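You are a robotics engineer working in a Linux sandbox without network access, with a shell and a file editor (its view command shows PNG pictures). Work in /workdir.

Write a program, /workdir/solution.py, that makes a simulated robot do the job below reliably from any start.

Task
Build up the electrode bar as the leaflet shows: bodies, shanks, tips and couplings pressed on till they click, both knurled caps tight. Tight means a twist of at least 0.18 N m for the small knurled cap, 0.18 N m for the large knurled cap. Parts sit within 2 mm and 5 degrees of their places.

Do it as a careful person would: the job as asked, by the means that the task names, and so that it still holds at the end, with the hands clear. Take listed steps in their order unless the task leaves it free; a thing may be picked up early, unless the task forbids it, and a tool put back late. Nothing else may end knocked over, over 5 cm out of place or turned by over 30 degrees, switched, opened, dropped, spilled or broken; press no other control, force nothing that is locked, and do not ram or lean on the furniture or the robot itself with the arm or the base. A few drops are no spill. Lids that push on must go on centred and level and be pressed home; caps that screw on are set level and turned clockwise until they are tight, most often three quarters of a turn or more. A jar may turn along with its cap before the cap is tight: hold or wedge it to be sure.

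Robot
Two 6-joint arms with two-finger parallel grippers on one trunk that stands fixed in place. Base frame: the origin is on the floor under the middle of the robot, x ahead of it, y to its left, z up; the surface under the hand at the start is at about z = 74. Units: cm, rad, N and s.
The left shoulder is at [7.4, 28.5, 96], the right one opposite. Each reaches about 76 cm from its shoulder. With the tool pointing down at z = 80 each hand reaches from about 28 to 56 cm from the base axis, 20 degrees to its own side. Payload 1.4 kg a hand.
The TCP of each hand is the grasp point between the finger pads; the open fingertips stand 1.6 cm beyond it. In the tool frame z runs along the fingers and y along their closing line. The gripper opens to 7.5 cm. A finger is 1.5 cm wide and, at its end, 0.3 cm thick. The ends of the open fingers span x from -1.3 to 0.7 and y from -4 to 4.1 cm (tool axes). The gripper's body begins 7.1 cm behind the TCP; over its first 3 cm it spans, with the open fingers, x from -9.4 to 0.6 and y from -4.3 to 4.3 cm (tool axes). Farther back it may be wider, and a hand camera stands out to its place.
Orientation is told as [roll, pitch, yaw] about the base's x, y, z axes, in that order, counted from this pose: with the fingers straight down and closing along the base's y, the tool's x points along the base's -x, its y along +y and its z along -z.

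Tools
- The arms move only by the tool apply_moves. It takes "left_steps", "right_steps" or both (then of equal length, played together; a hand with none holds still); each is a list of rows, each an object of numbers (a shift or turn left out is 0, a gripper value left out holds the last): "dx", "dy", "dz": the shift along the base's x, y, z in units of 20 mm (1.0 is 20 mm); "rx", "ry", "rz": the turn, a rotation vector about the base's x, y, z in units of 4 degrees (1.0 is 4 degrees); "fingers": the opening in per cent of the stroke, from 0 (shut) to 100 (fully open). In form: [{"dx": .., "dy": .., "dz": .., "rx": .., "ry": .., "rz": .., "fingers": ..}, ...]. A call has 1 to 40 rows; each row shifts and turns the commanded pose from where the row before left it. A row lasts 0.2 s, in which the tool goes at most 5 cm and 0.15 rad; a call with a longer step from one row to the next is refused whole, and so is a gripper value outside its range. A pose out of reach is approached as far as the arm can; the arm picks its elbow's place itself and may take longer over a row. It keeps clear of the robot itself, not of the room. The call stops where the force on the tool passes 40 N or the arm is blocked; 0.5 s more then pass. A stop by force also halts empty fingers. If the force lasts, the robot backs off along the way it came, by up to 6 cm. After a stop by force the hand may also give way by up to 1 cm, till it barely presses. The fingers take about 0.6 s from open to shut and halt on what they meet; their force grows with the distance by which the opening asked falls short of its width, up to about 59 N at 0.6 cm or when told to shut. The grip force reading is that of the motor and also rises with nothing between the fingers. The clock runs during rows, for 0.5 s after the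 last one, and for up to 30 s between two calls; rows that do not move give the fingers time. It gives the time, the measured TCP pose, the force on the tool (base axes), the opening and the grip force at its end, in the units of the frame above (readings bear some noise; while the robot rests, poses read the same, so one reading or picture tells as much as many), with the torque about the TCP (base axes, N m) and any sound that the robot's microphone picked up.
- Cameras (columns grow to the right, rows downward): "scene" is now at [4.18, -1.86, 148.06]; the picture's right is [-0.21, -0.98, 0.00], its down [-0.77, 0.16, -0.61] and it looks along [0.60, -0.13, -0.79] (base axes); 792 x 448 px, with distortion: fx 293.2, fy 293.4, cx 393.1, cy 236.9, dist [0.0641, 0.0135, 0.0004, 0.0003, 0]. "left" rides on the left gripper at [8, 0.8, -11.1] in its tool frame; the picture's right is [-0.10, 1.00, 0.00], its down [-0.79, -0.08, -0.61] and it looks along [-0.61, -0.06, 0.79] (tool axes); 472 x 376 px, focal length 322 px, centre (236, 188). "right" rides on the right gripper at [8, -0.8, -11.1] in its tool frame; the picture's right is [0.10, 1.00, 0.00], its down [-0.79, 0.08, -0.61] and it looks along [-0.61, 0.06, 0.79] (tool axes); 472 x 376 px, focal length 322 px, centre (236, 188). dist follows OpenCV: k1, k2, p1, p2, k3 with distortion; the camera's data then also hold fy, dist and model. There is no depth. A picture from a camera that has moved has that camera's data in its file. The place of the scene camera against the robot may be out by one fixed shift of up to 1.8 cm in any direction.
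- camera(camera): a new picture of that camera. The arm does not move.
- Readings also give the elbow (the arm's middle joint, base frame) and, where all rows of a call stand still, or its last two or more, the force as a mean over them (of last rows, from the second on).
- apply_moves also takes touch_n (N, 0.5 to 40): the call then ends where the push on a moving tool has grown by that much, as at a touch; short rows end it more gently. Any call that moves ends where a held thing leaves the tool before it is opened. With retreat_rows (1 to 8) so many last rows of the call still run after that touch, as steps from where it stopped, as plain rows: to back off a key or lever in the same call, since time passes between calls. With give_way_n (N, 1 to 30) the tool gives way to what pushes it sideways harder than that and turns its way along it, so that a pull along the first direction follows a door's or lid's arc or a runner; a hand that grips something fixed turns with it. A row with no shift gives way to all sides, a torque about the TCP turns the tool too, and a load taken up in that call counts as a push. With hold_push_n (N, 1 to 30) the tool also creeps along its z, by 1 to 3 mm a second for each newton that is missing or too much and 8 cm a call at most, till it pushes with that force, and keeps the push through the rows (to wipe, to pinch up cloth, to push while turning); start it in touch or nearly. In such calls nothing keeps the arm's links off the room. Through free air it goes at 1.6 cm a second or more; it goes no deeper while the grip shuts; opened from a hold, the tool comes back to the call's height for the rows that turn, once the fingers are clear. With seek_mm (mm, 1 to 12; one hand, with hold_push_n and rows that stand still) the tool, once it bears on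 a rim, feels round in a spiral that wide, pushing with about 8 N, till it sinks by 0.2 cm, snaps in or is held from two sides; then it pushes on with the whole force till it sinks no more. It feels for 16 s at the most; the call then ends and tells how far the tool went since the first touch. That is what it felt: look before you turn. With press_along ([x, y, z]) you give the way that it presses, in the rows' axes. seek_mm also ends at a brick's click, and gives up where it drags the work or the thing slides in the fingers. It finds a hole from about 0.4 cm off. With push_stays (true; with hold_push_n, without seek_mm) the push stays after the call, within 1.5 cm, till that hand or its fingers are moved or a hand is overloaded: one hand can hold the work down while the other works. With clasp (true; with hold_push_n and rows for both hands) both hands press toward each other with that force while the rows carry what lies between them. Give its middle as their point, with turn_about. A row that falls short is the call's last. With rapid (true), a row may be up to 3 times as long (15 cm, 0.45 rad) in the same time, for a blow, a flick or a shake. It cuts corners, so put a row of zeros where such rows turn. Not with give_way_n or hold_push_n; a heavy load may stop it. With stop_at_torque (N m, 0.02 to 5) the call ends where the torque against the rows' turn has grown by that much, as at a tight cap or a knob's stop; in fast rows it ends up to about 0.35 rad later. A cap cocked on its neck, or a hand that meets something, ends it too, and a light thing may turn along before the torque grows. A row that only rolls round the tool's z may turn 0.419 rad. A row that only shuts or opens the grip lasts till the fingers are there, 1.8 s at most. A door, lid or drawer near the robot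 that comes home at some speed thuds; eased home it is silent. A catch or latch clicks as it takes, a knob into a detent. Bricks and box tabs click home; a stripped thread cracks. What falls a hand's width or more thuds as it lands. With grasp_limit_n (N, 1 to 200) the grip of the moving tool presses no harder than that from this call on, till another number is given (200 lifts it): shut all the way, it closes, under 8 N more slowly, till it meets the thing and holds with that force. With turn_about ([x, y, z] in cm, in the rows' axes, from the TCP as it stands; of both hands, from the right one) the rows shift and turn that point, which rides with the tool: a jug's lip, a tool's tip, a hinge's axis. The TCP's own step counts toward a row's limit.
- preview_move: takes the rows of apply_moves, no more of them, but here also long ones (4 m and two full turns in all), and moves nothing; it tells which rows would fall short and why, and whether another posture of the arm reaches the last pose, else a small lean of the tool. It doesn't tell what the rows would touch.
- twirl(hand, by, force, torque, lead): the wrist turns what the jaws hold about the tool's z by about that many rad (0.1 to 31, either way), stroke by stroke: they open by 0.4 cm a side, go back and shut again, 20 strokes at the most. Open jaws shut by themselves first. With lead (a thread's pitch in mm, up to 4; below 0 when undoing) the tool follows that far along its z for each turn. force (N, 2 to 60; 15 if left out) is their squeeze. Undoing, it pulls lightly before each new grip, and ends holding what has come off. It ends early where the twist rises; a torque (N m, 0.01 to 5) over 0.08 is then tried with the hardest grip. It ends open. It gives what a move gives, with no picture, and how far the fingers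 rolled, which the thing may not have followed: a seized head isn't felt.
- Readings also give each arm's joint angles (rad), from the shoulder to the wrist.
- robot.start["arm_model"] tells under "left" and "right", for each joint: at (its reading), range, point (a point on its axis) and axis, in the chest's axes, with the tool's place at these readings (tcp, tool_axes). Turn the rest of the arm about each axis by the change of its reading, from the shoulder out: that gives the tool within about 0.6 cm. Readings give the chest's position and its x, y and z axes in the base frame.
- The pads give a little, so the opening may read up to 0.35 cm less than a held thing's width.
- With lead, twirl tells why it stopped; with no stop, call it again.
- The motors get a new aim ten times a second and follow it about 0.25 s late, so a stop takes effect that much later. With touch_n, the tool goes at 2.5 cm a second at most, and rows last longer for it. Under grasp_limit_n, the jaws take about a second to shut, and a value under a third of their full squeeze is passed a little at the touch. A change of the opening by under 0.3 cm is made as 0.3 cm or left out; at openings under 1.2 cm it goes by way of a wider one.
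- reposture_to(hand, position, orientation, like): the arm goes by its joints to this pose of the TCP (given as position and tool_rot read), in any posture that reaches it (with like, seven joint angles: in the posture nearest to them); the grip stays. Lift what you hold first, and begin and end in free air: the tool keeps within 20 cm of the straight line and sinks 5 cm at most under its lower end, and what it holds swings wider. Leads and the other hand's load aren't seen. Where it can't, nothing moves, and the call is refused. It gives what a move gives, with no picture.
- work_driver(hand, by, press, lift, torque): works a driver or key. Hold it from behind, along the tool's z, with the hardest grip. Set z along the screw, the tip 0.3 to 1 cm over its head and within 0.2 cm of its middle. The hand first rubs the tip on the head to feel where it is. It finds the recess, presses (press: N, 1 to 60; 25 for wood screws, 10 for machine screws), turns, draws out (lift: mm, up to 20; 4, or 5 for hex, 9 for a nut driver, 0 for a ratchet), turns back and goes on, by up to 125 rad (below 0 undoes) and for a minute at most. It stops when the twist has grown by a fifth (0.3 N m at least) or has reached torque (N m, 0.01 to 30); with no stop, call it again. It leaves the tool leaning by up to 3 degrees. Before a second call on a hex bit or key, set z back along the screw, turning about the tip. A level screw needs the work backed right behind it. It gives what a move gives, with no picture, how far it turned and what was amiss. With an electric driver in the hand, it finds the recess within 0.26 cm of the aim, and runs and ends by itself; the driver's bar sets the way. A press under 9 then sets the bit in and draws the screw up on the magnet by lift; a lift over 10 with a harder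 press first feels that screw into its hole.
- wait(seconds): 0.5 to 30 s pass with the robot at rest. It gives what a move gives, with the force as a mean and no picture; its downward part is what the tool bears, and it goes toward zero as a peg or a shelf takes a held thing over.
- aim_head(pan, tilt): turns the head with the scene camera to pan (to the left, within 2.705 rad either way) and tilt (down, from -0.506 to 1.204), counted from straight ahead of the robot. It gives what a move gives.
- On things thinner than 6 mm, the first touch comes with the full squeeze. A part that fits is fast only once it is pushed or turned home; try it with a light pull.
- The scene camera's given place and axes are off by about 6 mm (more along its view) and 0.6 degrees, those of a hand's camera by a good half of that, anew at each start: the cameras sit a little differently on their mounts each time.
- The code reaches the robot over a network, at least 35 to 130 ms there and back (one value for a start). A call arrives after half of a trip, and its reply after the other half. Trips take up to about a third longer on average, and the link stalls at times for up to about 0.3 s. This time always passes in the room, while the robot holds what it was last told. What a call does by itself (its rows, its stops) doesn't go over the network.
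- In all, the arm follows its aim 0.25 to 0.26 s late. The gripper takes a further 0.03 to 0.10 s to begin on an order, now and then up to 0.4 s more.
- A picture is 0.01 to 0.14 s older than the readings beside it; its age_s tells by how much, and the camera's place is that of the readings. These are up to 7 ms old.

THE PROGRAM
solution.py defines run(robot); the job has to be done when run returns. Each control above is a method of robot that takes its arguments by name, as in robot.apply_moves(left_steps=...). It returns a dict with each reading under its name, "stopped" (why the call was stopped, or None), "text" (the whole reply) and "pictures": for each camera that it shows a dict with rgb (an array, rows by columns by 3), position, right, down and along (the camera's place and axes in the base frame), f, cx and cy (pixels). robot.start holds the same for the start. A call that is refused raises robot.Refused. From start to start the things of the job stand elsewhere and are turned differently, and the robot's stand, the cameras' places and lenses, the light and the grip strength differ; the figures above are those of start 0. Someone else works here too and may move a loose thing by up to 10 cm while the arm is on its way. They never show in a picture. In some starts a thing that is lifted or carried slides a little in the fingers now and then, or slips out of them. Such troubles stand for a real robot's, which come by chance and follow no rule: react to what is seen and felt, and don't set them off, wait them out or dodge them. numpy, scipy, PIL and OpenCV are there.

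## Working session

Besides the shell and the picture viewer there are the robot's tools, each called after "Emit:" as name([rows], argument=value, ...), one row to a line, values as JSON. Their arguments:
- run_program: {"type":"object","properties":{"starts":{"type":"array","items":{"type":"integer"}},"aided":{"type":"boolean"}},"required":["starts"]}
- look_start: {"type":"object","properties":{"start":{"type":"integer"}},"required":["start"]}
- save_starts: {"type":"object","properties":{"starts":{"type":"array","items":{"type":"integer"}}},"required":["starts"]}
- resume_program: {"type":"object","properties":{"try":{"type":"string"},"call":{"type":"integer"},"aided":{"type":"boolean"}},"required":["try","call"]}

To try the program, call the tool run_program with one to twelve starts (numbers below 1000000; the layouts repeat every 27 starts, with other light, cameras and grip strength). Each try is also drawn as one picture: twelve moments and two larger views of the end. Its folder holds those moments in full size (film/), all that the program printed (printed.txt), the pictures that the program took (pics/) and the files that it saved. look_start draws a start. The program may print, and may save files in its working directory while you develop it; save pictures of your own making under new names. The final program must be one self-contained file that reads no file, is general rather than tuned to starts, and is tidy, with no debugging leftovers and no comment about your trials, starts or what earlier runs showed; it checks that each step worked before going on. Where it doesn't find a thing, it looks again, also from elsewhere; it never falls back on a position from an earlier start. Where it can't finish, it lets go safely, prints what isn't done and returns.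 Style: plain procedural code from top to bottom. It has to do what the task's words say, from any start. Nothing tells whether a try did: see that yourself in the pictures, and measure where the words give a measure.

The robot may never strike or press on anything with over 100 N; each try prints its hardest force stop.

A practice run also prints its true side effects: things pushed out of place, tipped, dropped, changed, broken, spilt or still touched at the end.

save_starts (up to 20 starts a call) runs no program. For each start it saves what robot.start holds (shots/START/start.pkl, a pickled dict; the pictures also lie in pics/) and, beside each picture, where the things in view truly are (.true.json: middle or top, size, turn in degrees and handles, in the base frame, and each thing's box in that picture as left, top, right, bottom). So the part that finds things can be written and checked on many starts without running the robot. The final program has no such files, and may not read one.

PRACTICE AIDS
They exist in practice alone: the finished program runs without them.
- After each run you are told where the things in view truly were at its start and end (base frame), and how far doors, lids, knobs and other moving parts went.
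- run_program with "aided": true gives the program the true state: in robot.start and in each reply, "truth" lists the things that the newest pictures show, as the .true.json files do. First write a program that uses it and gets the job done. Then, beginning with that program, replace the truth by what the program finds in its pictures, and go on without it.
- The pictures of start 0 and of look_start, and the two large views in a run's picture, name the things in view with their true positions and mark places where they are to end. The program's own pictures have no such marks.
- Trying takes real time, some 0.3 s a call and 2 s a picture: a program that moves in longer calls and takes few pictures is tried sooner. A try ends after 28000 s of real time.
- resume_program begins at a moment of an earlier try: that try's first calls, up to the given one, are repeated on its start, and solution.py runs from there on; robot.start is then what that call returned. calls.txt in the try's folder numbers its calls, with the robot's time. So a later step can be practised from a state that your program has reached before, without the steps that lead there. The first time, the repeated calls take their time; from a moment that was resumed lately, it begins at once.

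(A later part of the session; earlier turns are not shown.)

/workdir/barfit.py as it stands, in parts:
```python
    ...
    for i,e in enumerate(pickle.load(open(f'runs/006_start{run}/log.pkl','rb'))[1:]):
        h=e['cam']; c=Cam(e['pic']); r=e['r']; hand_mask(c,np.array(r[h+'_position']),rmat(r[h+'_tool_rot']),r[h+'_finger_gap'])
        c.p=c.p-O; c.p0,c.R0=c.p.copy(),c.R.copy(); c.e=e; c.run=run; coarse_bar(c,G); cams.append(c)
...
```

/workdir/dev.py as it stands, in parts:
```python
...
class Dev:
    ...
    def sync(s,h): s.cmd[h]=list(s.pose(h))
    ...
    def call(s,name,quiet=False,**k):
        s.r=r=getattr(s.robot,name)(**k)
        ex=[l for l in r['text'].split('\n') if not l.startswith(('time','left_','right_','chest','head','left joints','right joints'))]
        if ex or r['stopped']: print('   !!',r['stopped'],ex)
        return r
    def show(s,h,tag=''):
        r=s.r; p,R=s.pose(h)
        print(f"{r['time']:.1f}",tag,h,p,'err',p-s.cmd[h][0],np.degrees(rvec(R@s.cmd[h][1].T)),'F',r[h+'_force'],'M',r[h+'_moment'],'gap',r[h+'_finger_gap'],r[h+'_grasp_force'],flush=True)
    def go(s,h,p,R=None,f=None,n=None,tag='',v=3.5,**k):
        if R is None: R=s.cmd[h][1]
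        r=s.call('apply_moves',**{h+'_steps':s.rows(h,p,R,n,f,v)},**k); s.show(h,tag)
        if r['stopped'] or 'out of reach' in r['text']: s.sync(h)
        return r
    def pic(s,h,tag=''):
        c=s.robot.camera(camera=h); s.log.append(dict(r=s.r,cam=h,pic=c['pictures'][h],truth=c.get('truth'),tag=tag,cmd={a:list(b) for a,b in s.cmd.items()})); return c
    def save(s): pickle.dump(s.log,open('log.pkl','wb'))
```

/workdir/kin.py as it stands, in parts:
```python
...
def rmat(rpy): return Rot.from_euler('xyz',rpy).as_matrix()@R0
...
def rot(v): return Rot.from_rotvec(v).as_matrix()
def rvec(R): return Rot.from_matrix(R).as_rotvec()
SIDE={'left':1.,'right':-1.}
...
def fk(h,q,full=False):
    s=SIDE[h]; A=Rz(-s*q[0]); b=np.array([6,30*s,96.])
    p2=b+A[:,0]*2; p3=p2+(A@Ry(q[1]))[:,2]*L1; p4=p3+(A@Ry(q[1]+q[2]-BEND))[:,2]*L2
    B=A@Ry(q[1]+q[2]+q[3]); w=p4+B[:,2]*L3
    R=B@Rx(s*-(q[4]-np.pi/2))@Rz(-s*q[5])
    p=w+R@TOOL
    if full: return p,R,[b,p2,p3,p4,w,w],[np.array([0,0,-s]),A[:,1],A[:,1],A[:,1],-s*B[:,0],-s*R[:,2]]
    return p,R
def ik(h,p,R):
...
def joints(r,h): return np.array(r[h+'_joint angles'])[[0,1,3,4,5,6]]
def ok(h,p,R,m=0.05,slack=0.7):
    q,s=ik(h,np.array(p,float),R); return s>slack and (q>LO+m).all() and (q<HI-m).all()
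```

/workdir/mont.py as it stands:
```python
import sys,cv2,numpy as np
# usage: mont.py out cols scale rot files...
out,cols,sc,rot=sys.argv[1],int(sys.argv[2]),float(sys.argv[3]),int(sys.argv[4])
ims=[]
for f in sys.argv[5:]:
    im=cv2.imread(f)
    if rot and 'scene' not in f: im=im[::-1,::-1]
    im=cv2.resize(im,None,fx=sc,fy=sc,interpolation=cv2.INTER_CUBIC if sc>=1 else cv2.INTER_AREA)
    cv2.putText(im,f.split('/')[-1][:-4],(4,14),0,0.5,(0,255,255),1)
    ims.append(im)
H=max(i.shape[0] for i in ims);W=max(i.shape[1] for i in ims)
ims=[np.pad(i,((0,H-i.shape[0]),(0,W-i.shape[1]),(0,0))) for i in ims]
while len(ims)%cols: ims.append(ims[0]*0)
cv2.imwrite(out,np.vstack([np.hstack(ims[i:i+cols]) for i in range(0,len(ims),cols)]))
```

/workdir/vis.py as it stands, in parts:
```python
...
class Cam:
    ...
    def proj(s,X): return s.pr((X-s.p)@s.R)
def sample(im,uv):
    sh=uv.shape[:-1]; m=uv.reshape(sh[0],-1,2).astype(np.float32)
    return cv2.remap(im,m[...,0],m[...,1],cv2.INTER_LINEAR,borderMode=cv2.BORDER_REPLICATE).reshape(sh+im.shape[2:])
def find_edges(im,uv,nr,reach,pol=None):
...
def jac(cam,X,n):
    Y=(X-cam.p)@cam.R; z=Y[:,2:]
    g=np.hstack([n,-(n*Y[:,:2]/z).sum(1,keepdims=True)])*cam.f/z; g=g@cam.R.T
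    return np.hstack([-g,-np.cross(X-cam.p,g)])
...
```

```bash
cd /workdir; cat >> dev.py <<'E'
    def jgo(s,h,p,R,f=None,tag=''):
        q0=ik(h,*s.cmd[h])[0]; q1,sl=ik(h,np.array(p,float),R)
        assert ok(h,p,R,0.02,0.1),(h,p,np.round(q1,2),sl)
        for n in range(1,80):
            P=[fk(h,q0+(q1-q0)*t/n) for t in range(n+1)]
            if all(np.linalg.norm(a[0]-b[0])<4 and np.linalg.norm(rvec(a[1]@b[1].T))<.14 for a,b in zip(P,P[1:])): break
        rows=sum((s.rows(h,*x,n=1,f=f) for x in P[1:]),[])
        for i in range(0,len(rows),40): r=s.call('apply_moves',**{h+'_steps':rows[i:i+40]})
        s.show(h,tag)
        if r['stopped'] or 'out of reach' in r['text']: s.sync(h)
        return r
def frame(z,x):
    z=np.array(z,float); z/=np.linalg.norm(z); x=np.array(x,float); x-=z*(x@z); x/=np.linalg.norm(x)
    return np.array([x,np.cross(z,x),z]).T
E
cat > solution.py <<'E'
import sys; sys.path.insert(0,'/workdir')
from dev import *
def run(robot):
    sys.stdout=open('out.txt','w')
    d=Dev(robot)
    d.jgo('left',[30,36,90],rmat([0,0,0])); d.jgo('right',[30,-48,90],rmat([0,0,0]))
    for h in SIDE:
        d.jgo(h,[42 if h=='left' else 38,45 if h=='left' else -55,84],rmat([0,0.1,0]))
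        for f in (100,55,25,0):
            d.go(h,d.cmd[h][0],f=f,n=3); d.pic(h,'fing')
        d.jgo(h,[30,30*SIDE[h],100],rmat([0,0,0]),f=30)
    d.jgo('left',[36,6,95],rmat([0,0,0]))
    Rr=frame([0,1,-.45],[0,0,-1])
    for p,R in (([36,-4,101],frame([0,1,0.3],[0,0,1])),([36,-6,103],frame([0.5,1,0.3],[0,0,1])),([33,-4,92],frame([0.3,1,-.2],[0,0,-1])),([33,-4,90],frame([0.8,1,-.2],[0,0,-1]))):
        print(ik('right',np.array(p,float),R))
        if ok('right',p,R): d.jgo('right',p,R,f=100); d.pic('right','mutual'); d.pic('left','mutual')
    d.jgo('right',[36,-8,95],frame([0,1,0],[-1,0,0]),f=40)
    d.jgo('left',[36,6,95],rmat([0,0,-np.pi/2]),f=40)
    for y in (0,2,4,5,6):
        d.go('right',[36,y,94.5],touch_n=10); d.pic('right','near'); d.pic('left','near')
    d.pic('scene')
    d.save(); sys.stdout.flush()
E
```

```text
(no output)
```

Emit:
run_program(starts=[0])

```text
start 0: the program ran to its end; ended at 45 s after 47 calls; force stops 0; side effects: none; picture: runs/007_start0/film.png
truly, at the start (base frame, cm): long water tube middle [37.7, 14.8, 78.5], turned -85.0 degrees; short water tube middle [43.7, 15.3, 77.5], turned -85.0 degrees; small insulating bush middle [61.5, -5.6, 75.4], turned 77.0 degrees; small ceramic pin middle [39.1, -44.7, 76.1], turned -174.0 degrees; large insulating bush middle [32.2, -34.3, 75.4], turned 87.0 degrees; large ceramic pin middle [55.6, -10.3, 76.1], turned -76.0 degrees; long copper shank middle [52.4, -0.3, 75.9], turned -21.0 degrees; domed welding tip middle [61.6, -12.0, 75.1], turned -58.0 degrees; short copper shank middle [33.1, -7.4, 75.1], turned -151.0 degrees; domed welding tip middle [34.0, 2.7, 75.1], turned 167.0 degrees; small electrode body middle [48.9, -31.8, 75.3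], turned -104.0 degrees; small knurled cap middle [58.8, -25.6, 75.4], turned 68.0 degrees; large electrode body middle [34.1, -19.4, 75.7], turned 45.0 degrees; large knurled cap middle [36.6, -29.0, 75.4], turned -97.0 degrees; blue water coupling middle [40.9, 28.0, 75.0], turned -164.0 degrees; red water coupling middle [57.6, -17.3, 75.0], turned 178.0 degrees
truly, at the end (base frame, cm): long water tube middle [37.7, 14.8, 78.5], turned -85.0 degrees; short water tube middle [43.7, 15.3, 77.5], turned -85.0 degrees; small insulating bush middle [61.5, -5.6, 75.4], turned 77.0 degrees; large insulating bush middle [32.2, -34.3, 75.4], turned 87.0 degrees; large ceramic pin middle [55.6, -10.3, 76.1], turned -76.0 degrees; long copper shank middle [52.4, -0.3, 75.9], turned -21.0 degrees; domed welding tip middle [61.6, -12.0, 75.1], turned -58.0 degrees; short copper shank middle [33.1, -7.4, 75.1], turned -151.0 degrees; domed welding tip middle [34.0, 2.7, 75.1], turned 167.0 degrees; small electrode body middle [48.9, -31.8, 75.3], turned -104.0 degrees; small knurled cap middle [58.8, -25.6, 75.4], turned 68.0 degrees; large electrode body middle [34.1, -19.4, 75.7], turned 45.0 degrees; large knurled cap middle [36.6, -29.0, 75.4], turned -97.0 degrees; blue water coupling middle [40.9, 28.0, 75.0], turned -164.0 degrees; red water coupling middle [57.6, -17.3, 75.0], turned 178.0 degrees; black shank holder middle [44.0, 12.5, 75.4], turned -85.0 degrees
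```

```bash
cd /workdir; D=$(ls -d runs/*_start0 | tail -1); echo $D; tail -32 $D/out.txt | cut -c1-260; python3 mont.py tmp/a.png 4 0.95 1 $(ls $D/pics/*.png | tail -n +12 | grep -v scene | head -16)
```

```text
runs/007_start0
2.6  left [29.73 36.11 90.07] err [-0.27  0.11  0.07] [ 0.52  0.06 -0.11] F [-0.7, -2.0, -0.3] M [0.04, 0.11, 0.08] gap 7.49 0.0
4.8  right [ 30.24 -47.99  90.18] err [0.24 0.01 0.18] [-0.69  0.    0.  ] F [6.3, -2.6, 0.8] M [0.04, 0.08, -0.09] gap 7.49 0.0
6.3  left [41.62 44.69 83.97] err [-0.38 -0.31 -0.03] [-0.28 -0.52  0.14] F [-8.2, -3.9, 0.3] M [-0.03, -0.07, 0.03] gap 7.49 0.1
7.6  left [41.65 44.69 83.98] err [-0.35 -0.31 -0.02] [-0.28 -0.63  0.14] F [-3.4, -1.2, -0.2] M [-0.01, -0.02, 0.0] gap 7.49 0.1
9.0  left [41.67 44.7  84.  ] err [-0.33 -0.3  -0.  ] [-0.28 -0.52  0.14] F [-2.6, -1.6, -0.1] M [0.0, -0.06, -0.02] gap 4.1 0.1
10.4  left [41.65 44.68 83.87] err [-0.35 -0.32 -0.13] [-0.4  -0.46  0.15] F [-2.1, -0.9, 0.6] M [-0.02, -0.04, -0.02] gap 1.89 0.1
11.8  left [41.6  44.77 83.9 ] err [-0.4  -0.23 -0.1 ] [-0.   -0.23  0.  ] F [-1.5, -0.9, -0.2] M [-0.03, 0.0, 0.01] gap 0.0 45.2
13.8  left [ 30.23  30.26 100.23] err [0.23 0.26 0.23] [ 0.29 -0.17 -0.11] F [-0.3, 0.6, -0.8] M [0.05, -0.07, -0.02] gap 2.21 0.1
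15.1  right [ 38.08 -54.93  83.85] err [ 0.08  0.07 -0.15] [-0.11 -0.52 -0.1 ] F [-9.6, 5.4, -0.6] M [0.03, -0.1, 0.04] gap 7.49 0.0
16.3  right [ 38.07 -54.91  83.88] err [ 0.07  0.09 -0.12] [-0.   -0.52 -0.11] F [-3.0, 2.2, 0.4] M [0.01, 0.01, -0.01] gap 7.49 0.2
17.7  right [ 38.06 -54.89  83.91] err [ 0.06  0.11 -0.09] [-0.   -0.46 -0.11] F [-1.8, 1.5, 0.6] M [0.0, 0.0, -0.02] gap 4.1 0.1
19.1  right [ 38.07 -54.91  83.82] err [ 0.07  0.09 -0.18] [ 0.11 -0.34 -0.13] F [-1.8, 1.4, 0.0] M [-0.01, -0.07, -0.01] gap 1.89 0.1
20.5  right [ 38.06 -54.88  83.84] err [ 0.06  0.12 -0.16] [ 0.17 -0.23 -0.02] F [-2.4, 1.1, -1.4] M [0.0, -0.04, -0.01] gap 0.0 45.3
22.9  right [ 30.24 -29.95  99.65] err [ 0.24  0.05 -0.35] [-0.4   0.11 -0.11] F [4.9, -1.2, 2.4] M [0.01, 0.02, 0.05] gap 2.21 0.0
25.1  left [35.99  6.1  95.09] err [-0.01  0.1   0.09] [-0.23 -0.11 -0.17] F [-8.1, 5.1, -2.7] M [0.02, 0.01, -0.07] gap 2.21 0.0
(array([ 0.36,  0.91,  2.33, -2.37,  0.46, -2.49]), np.float64(25.668125231965746))
(array([ 0.43,  0.63,  2.71, -2.1 ,  0.92, -2.94]), np.float64(34.53393785375248))
(array([ 0.46,  0.07,  2.72, -0.94,  0.77, -0.2 ]), np.float64(34.71876209705796))
28.4  right [33.38 -4.21 92.09] err [ 0.38 -0.21  0.09] [-0.08  0.05 -0.71] F [-2.7, -0.2, 2.7] M [-0.02, 0.12, -0.11] gap 7.49 0.0
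(array([ 0.67,  0.18,  2.88, -1.33,  1.35, -0.03]), np.float64(38.8321099459055))
29.7  right [33.2  -3.98 90.12] err [0.2  0.02 0.12] [-0.06 -0.19 -0.1 ] F [2.5, -1.4, 4.7] M [-0.09, 0.02, 0.08] gap 7.49 0.0
33.0  right [35.91 -7.99 94.92] err [-0.09  0.01 -0.08] [-0.22 -0.29 -0.  ] F [-0.9, 0.5, -0.9] M [0.0, -0.08, -0.05] gap 3.07 0.0
35.9  left [36.13  6.11 94.84] err [ 0.13  0.11 -0.16] [0.06 0.17 0.5 ] F [-1.4, 2.5, -0.4] M [0.0, -0.03, 0.05] gap 3.01 0.0
39.7  right [35.91  0.05 94.71] err [-0.09  0.05  0.21] [ 0.01 -0.52  0.11] F [-0.7, -0.6, 0.5] M [0.03, -0.07, 0.03] gap 3.07 0.0
41.2  right [35.96  2.08 94.75] err [-0.04  0.08  0.25] [ 0.07 -0.57  0.  ] F [-0.4, -1.5, 0.8] M [-0.01, -0.03, 0.04] gap 3.07 0.0
42.6  right [35.92  3.55 94.52] err [-0.08 -0.45  0.02] [-0.1  -0.23  0.4 ] F [-1.2, -4.5, 0.1] M [0.06, 0.0, 0.04] gap 3.04 0.2
43.7  right [35.98  4.3  94.38] err [-0.02 -0.7  -0.12] [-0.22 -0.    0.4 ] F [-1.0, -4.5, 1.6] M [0.02, -0.04, 0.08] gap 3.04 0.0
44.7  right [36.03  5.09 94.33] err [ 0.03 -0.91 -0.17] [-0.39  0.29  0.4 ] F [-3.3, -4.1, -2.5] M [0.1, -0.06, -0.08] gap 3.04 0.0
```

View /workdir/tmp/a.png

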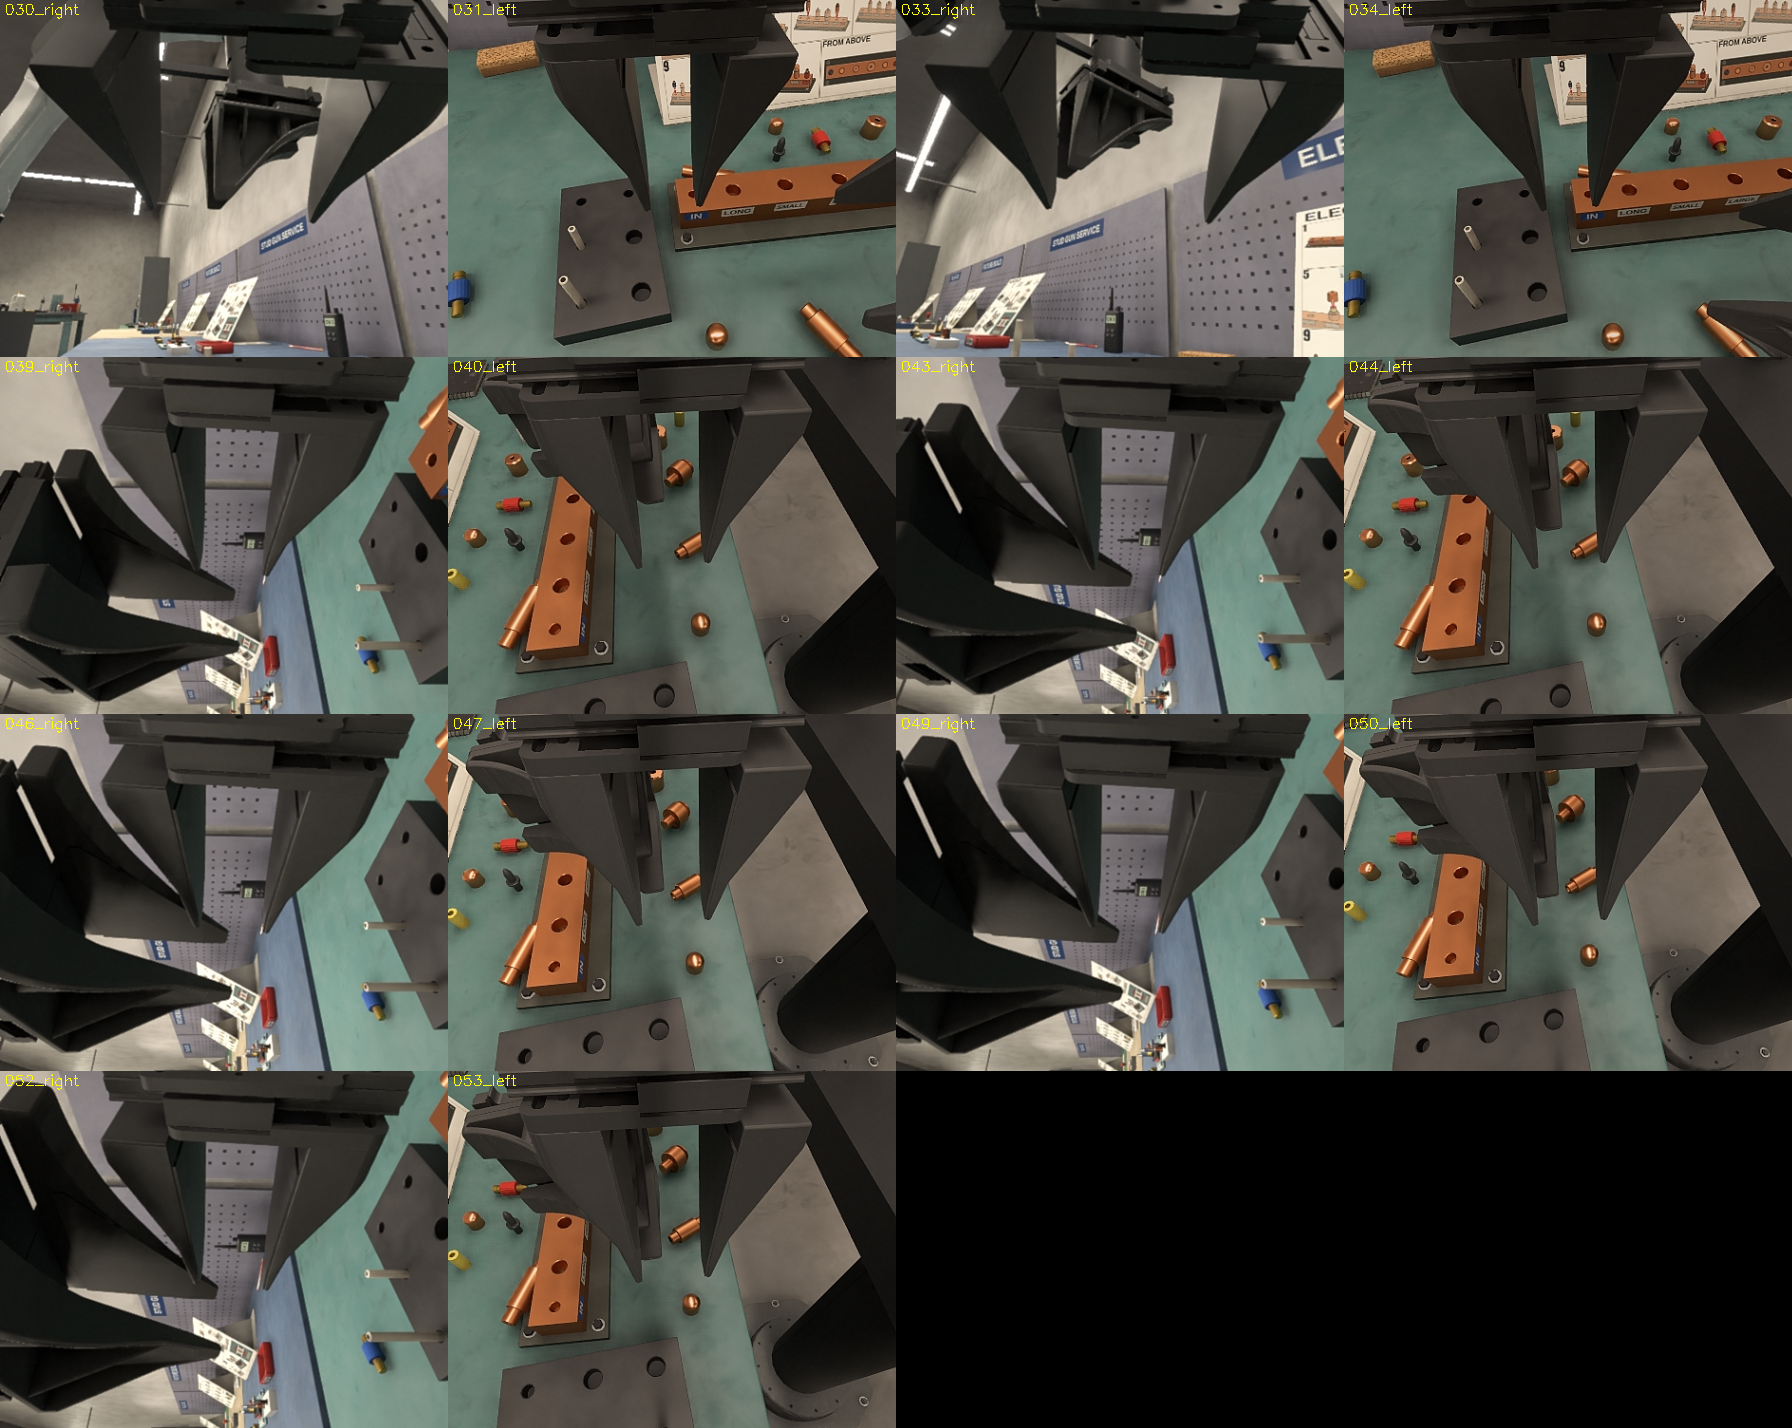

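```bash
cd /workdir; cat > tmp/fing.py <<'E'
import pickle,sys; sys.path.insert(0,'/workdir')
from vis import *
np.set_printoptions(precision=2,suppress=True,linewidth=170)
log=pickle.load(open('runs/007_start0/log.pkl','rb'))
OFF={'right':np.radians([-1.97,0.39,0.71,3.35,0.17,2.99]),'left':np.radians([2.43,-0.24,0.43,-0.7,2.51,0.01])}
CP={'right':[0.44,0.15,-0.56],'left':[-0.08,-0.48,-0.22]}
def apply(h,q,dq,p,R):
    _,_,P,A=fk(h,q,True)
    for j in range(5,-1,-1):
        Q=rot(A[j]*dq[j]); p=P[j]+Q@(p-P[j]); R=Q@R
    return p,R
ims=[]
for e in [e for e in log if e['tag']=='mutual' and e['cam']=='right']:
    r=e['r']; c=Cam(e['pic']); c.p,c.R=apply('right',joints(r,'right'),OFF['right'],c.p+c.R@CP['right'],c.R)
    p,R=apply('left',joints(r,'left'),OFF['left'],np.array(r['left_position']),rmat(r['left_tool_rot']))
    xs,zs=np.meshgrid(np.arange(11,-11,-.025),np.arange(-14,3,.025))
    X=p+np.stack([xs,xs*0-1.2,zs],-1)@R.T
    im=cv2.convertScaleAbs(sample(c.im,c.proj(X))[...,::-1],alpha=2.0).copy()
    for x in range(-10,11):
        for z in range(-13,3): cv2.circle(im,(int((11-x)*40),int((z+14)*40)),2,(0,0,255) if x*z==0 else (0,255,0),-1)
    ims.append(im)
cv2.imwrite('tmp/a.png',np.hstack(ims))
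E
python3 tmp/fing.py
```

```text
(no output)
```

View /workdir/tmp/a.png

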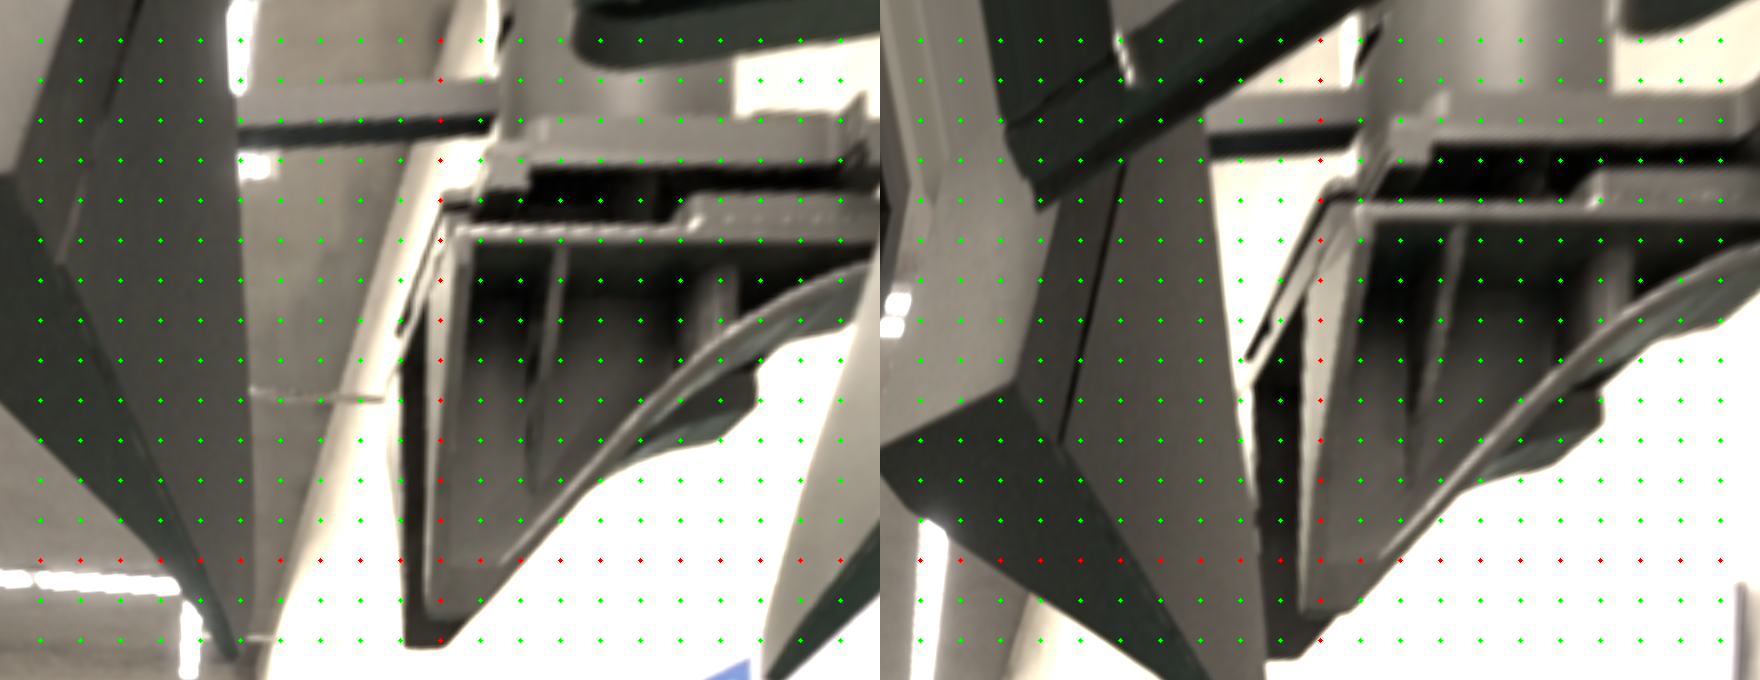

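```bash
cd /workdir; cat > tmp/fingfit.py <<'E'
import pickle,sys; sys.path.insert(0,'/workdir')
from vis import *
np.set_printoptions(precision=3,suppress=True,linewidth=170)
S=[pickle.load(open(f'shots/{s}/start.pkl','rb')) for s in list(range(20))+[27,28,54]]
NOM={}
for h in SIDE:
    P=[];RR=[]
    for st in S:
        c=Cam(st['pictures'][h]); R=rmat(st[h+'_tool_rot']); P.append(R.T@(c.p-st[h+'_position'])); RR.append(R.T@c.R)
    print(h,np.mean(P,0),np.std(P,0),np.round(np.mean(RR,0).T,4).tolist())
    U,_,V=np.linalg.svd(np.mean(RR,0)); NOM[h]=(np.mean(P,0),U@V)
groups={}
for s,st in zip(list(range(20))+[27,28,54],S):
    for h in SIDE: groups[(s,h)]=[(Cam(st['pictures'][h]),st[h+'_finger_gap'])]
for s,f in ((0,'007_start0'),(0,'006_start0'),(27,'006_start27'),(54,'006_start54')):
    k=0
    for e in pickle.load(open(f'runs/{f}/log.pkl','rb')):
        h=e['cam']
        if h in SIDE and e['tag'] in('fing',''):
            k+=1
            if e['tag'] or k%3==0: groups[(s,h)]+= [(Cam(e['pic']),e['r'][h+'_finger_gap'])]*(3 if e['tag'] else 1)
V=np.array([[-4.6,0,-3],[-.6,0,1.55],[.4,0,1.55],[.4,.25,1.55],[.5,.7,-.3],[.3,2.0,-3.5]]); V0=V.copy()
CN=[14,4,2,7,12]
Wt=np.vstack([np.eye(6)[i]*(1-t)+np.eye(6)[i+1]*t for i in range(5) for t in (np.arange(CN[i])+.5)/CN[i]]); seg=np.repeat(np.arange(5),CN)
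def meas(c,gap,V,reach):
    out=[]
    for s in (1,-1):
        X=(Wt@V+[0,gap/2,0])*[1,s,1]; T=(V[seg+1]-V[seg])*[1,s,1]
        uv=c.proj(X); t=c.proj(X+T*.01)-uv; n=t[:,::-1]*[1,-1]*-s; n/=np.linalg.norm(n,axis=1,keepdims=True)
        d,st=find_edges(c.im,uv,n,reach,np.ones((len(X),3)))
        st=st*((seg>=2)|(gap>2.5))
        out.append((X,n,d,st,s,uv))
    return out
M={k:[NOM[k[1]][0].copy(),NOM[k[1]][1].copy()] for k in groups}
for it,reach in enumerate((14,12,8,6,4,3,2,2,2,2)):
    A=np.eye(18)/.3**2; b=A@(V0-V).ravel(); inl=[]
    for k,g in groups.items():
        Jc=[];Jg=[];D=[];St=[]
        for c,gap in g:
            c.p,c.R=M[k]
            for X,n,d,st,s,uv in meas(c,gap,V,reach):
                j=jac(c,X,n); Jc.append(j); Jg.append((Wt[:,:,None]*(-j[:,None,:3]*[1,s,1])).reshape(len(X),-1)); D.append(d);St.append(st)
        Jc,Jg,d,st=np.vstack(Jc),np.vstack(Jg),np.concatenate(D),np.concatenate(St)
        W0=np.diag([1/.25**2]*3+[1/.005**2]*3); x0=np.r_[M[k][0]-NOM[k[1]][0],rvec(M[k][1]@NOM[k[1]][1].T)]; x=np.zeros(6)
        for sc in (reach*.5,reach*.3,max(.4,reach*.15),max(.4,reach*.15)):
            w=np.minimum(st/12,1)*(st>3)/(1+((d-Jc@x)/sc)**2)**2/sc**2*.2
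            H=np.linalg.inv(Jc.T@(Jc*w[:,None])+W0); x=H@(Jc.T@(w*d)-W0@x0)
        M[k]=[M[k][0]+x[:3],rot(x[3:])@M[k][1]]; r=d-Jc@x; inl.append((abs(r)<.7)[st>3].mean())
        B=Jc.T@(Jg*w[:,None]); A+=Jg.T@(Jg*w[:,None])-B.T@H@B; b+=Jg.T@(w*r)
    if it>1: V=V+np.linalg.solve(A,b).reshape(6,3)
    print(reach,np.percentile(inl,[0,10,50]))
print(V)
for h in SIDE:
    X=np.array([np.r_[M[k][0]-NOM[h][0],np.degrees(rvec(M[k][1]@NOM[h][1].T))] for k in groups if k[1]==h]); print(h,X.mean(0),X.std(0))
    for s in (0,27,54): print(s,NOM[h][1].T@(M[(s,h)][0]-NOM[h][0]),np.degrees(rvec(NOM[h][1].T@M[(s,h)][1])))
ims=[]
for k,i in (((0,'right'),1),((0,'left'),7),((5,'left'),0)):
    c,gap=groups[k][i]; c.p,c.R=M[k]; im=cv2.resize(c.rgb[...,::-1],None,fx=2.5,fy=2.5)
    for X,n,d,st,s,uv in meas(c,gap,V,2):
        for u,dd in zip(uv,d): cv2.circle(im,tuple(((u+.5)*2.5).astype(int)),1,(0,255,0) if abs(dd)<.7 else (255,0,255),-1)
    ims.append(im[300:700,100:1100])
cv2.imwrite('tmp/a.png',np.vstack(ims))
E
python3 tmp/fingfit.py
```

```text
left [  8.042   0.79  -11.048] [0.086 0.061 0.016] [[-0.0973, 0.9953, -0.0001], [-0.7872, -0.077, -0.6119], [-0.609, -0.0595, 0.791]]
right [  8.04   -0.789 -11.005] [0.052 0.045 0.017] [[0.0976, 0.9952, -0.0002], [-0.7873, 0.0771, -0.6117], [-0.6087, 0.0598, 0.7911]]
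14 [0.    0.043 0.098]
12 [0.   0.06 0.12]
8 [0.047 0.103 0.172]
6 [0.091 0.141 0.228]
4 [0.136 0.208 0.315]
3 [0.174 0.255 0.353]
2 [0.2   0.314 0.452]
2 [0.278 0.336 0.453]
2 [0.263 0.344 0.472]
2 [0.267 0.325 0.46 ]
[[-4.57   0.012 -3.026]
 [-0.583 -0.025  1.561]
 [ 0.42   0.009  1.565]
 [ 0.429  0.217  1.587]
 [ 0.498  0.741 -0.391]
 [ 0.341  2.013 -3.497]]
left [ 0.023  0.009 -0.006 -0.004  0.001 -0.002] [0.09  0.074 0.036 0.027 0.024 0.029]
0 [-0.018 -0.309 -0.158] [ 0.065  0.003 -0.075]
27 [-0.056 -0.059  0.017] [-0.037 -0.018  0.001]
54 [-0.036  0.069 -0.016] [-0.009 -0.001  0.068]
right [-0.025  0.003  0.001  0.002  0.002 -0.   ] [0.062 0.077 0.039 0.03  0.021 0.019]
0 [0.029 0.015 0.058] [ 0.042 -0.033 -0.013]
27 [-0.011  0.174  0.007] [-0.012  0.01   0.011]
54 [-0.061  0.022 -0.017] [ 0.057 -0.02   0.019]
```

View /workdir/tmp/a.png

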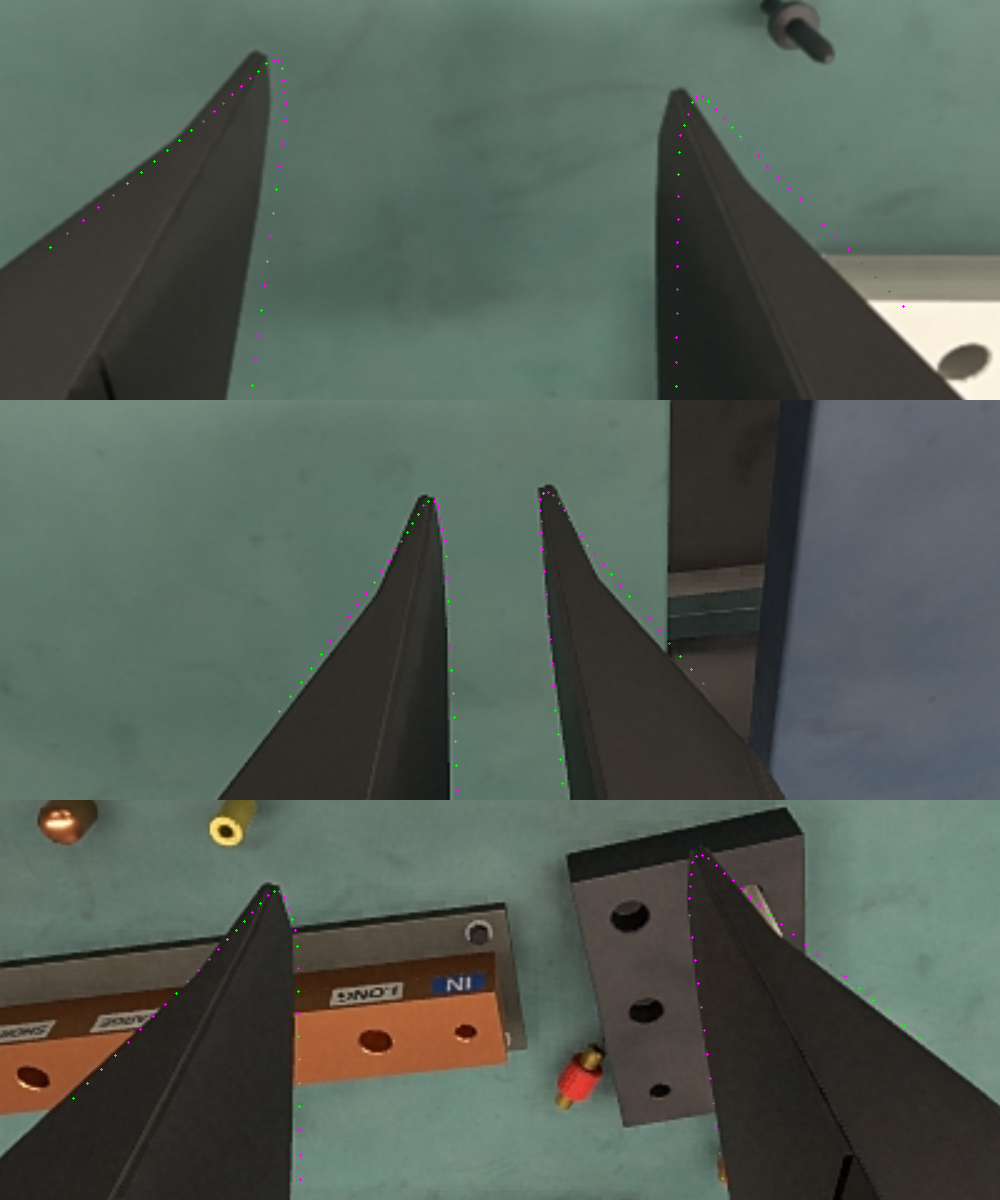

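```bash
cd /workdir; sed -i 's/\[1,-1\]\*-s;/[1,-1]*s;/' tmp/fingfit.py; python3 tmp/fingfit.py | tail -20
```

```text
4 [0.172 0.37  0.74 ]
3 [0.179 0.434 0.84 ]
2 [0.25  0.586 0.879]
2 [0.233 0.592 0.9  ]
2 [0.321 0.586 0.917]
2 [0.389 0.583 0.921]
[[-4.544  0.175 -3.041]
 [-0.757 -0.023  1.312]
 [ 0.331  0.013  1.587]
 [ 0.604  0.304  1.389]
 [ 0.621  0.754 -1.208]
 [ 0.641  1.733 -3.606]]
left [ 0.016 -0.029  0.047  0.023  0.007 -0.008] [0.214 0.178 0.129 0.152 0.083 0.087]
0 [-0.068 -0.378 -0.142] [-0.215  0.292  0.061]
27 [-0.253 -0.058  0.031] [-0.026 -0.182  0.019]
54 [-0.19  0.19  0.22] [ 0.155 -0.174 -0.391]
right [-0.033  0.026 -0.004 -0.001  0.002  0.012] [0.18  0.172 0.195 0.137 0.07  0.125]
0 [ 0.403  0.061 -0.37 ] [-0.041 -0.042 -0.133]
27 [-0.083 -0.064 -0.102] [ 0.006 -0.356  0.214]
54 [-0.059 -0.426  0.31 ] [0.075 0.11  0.419]
```

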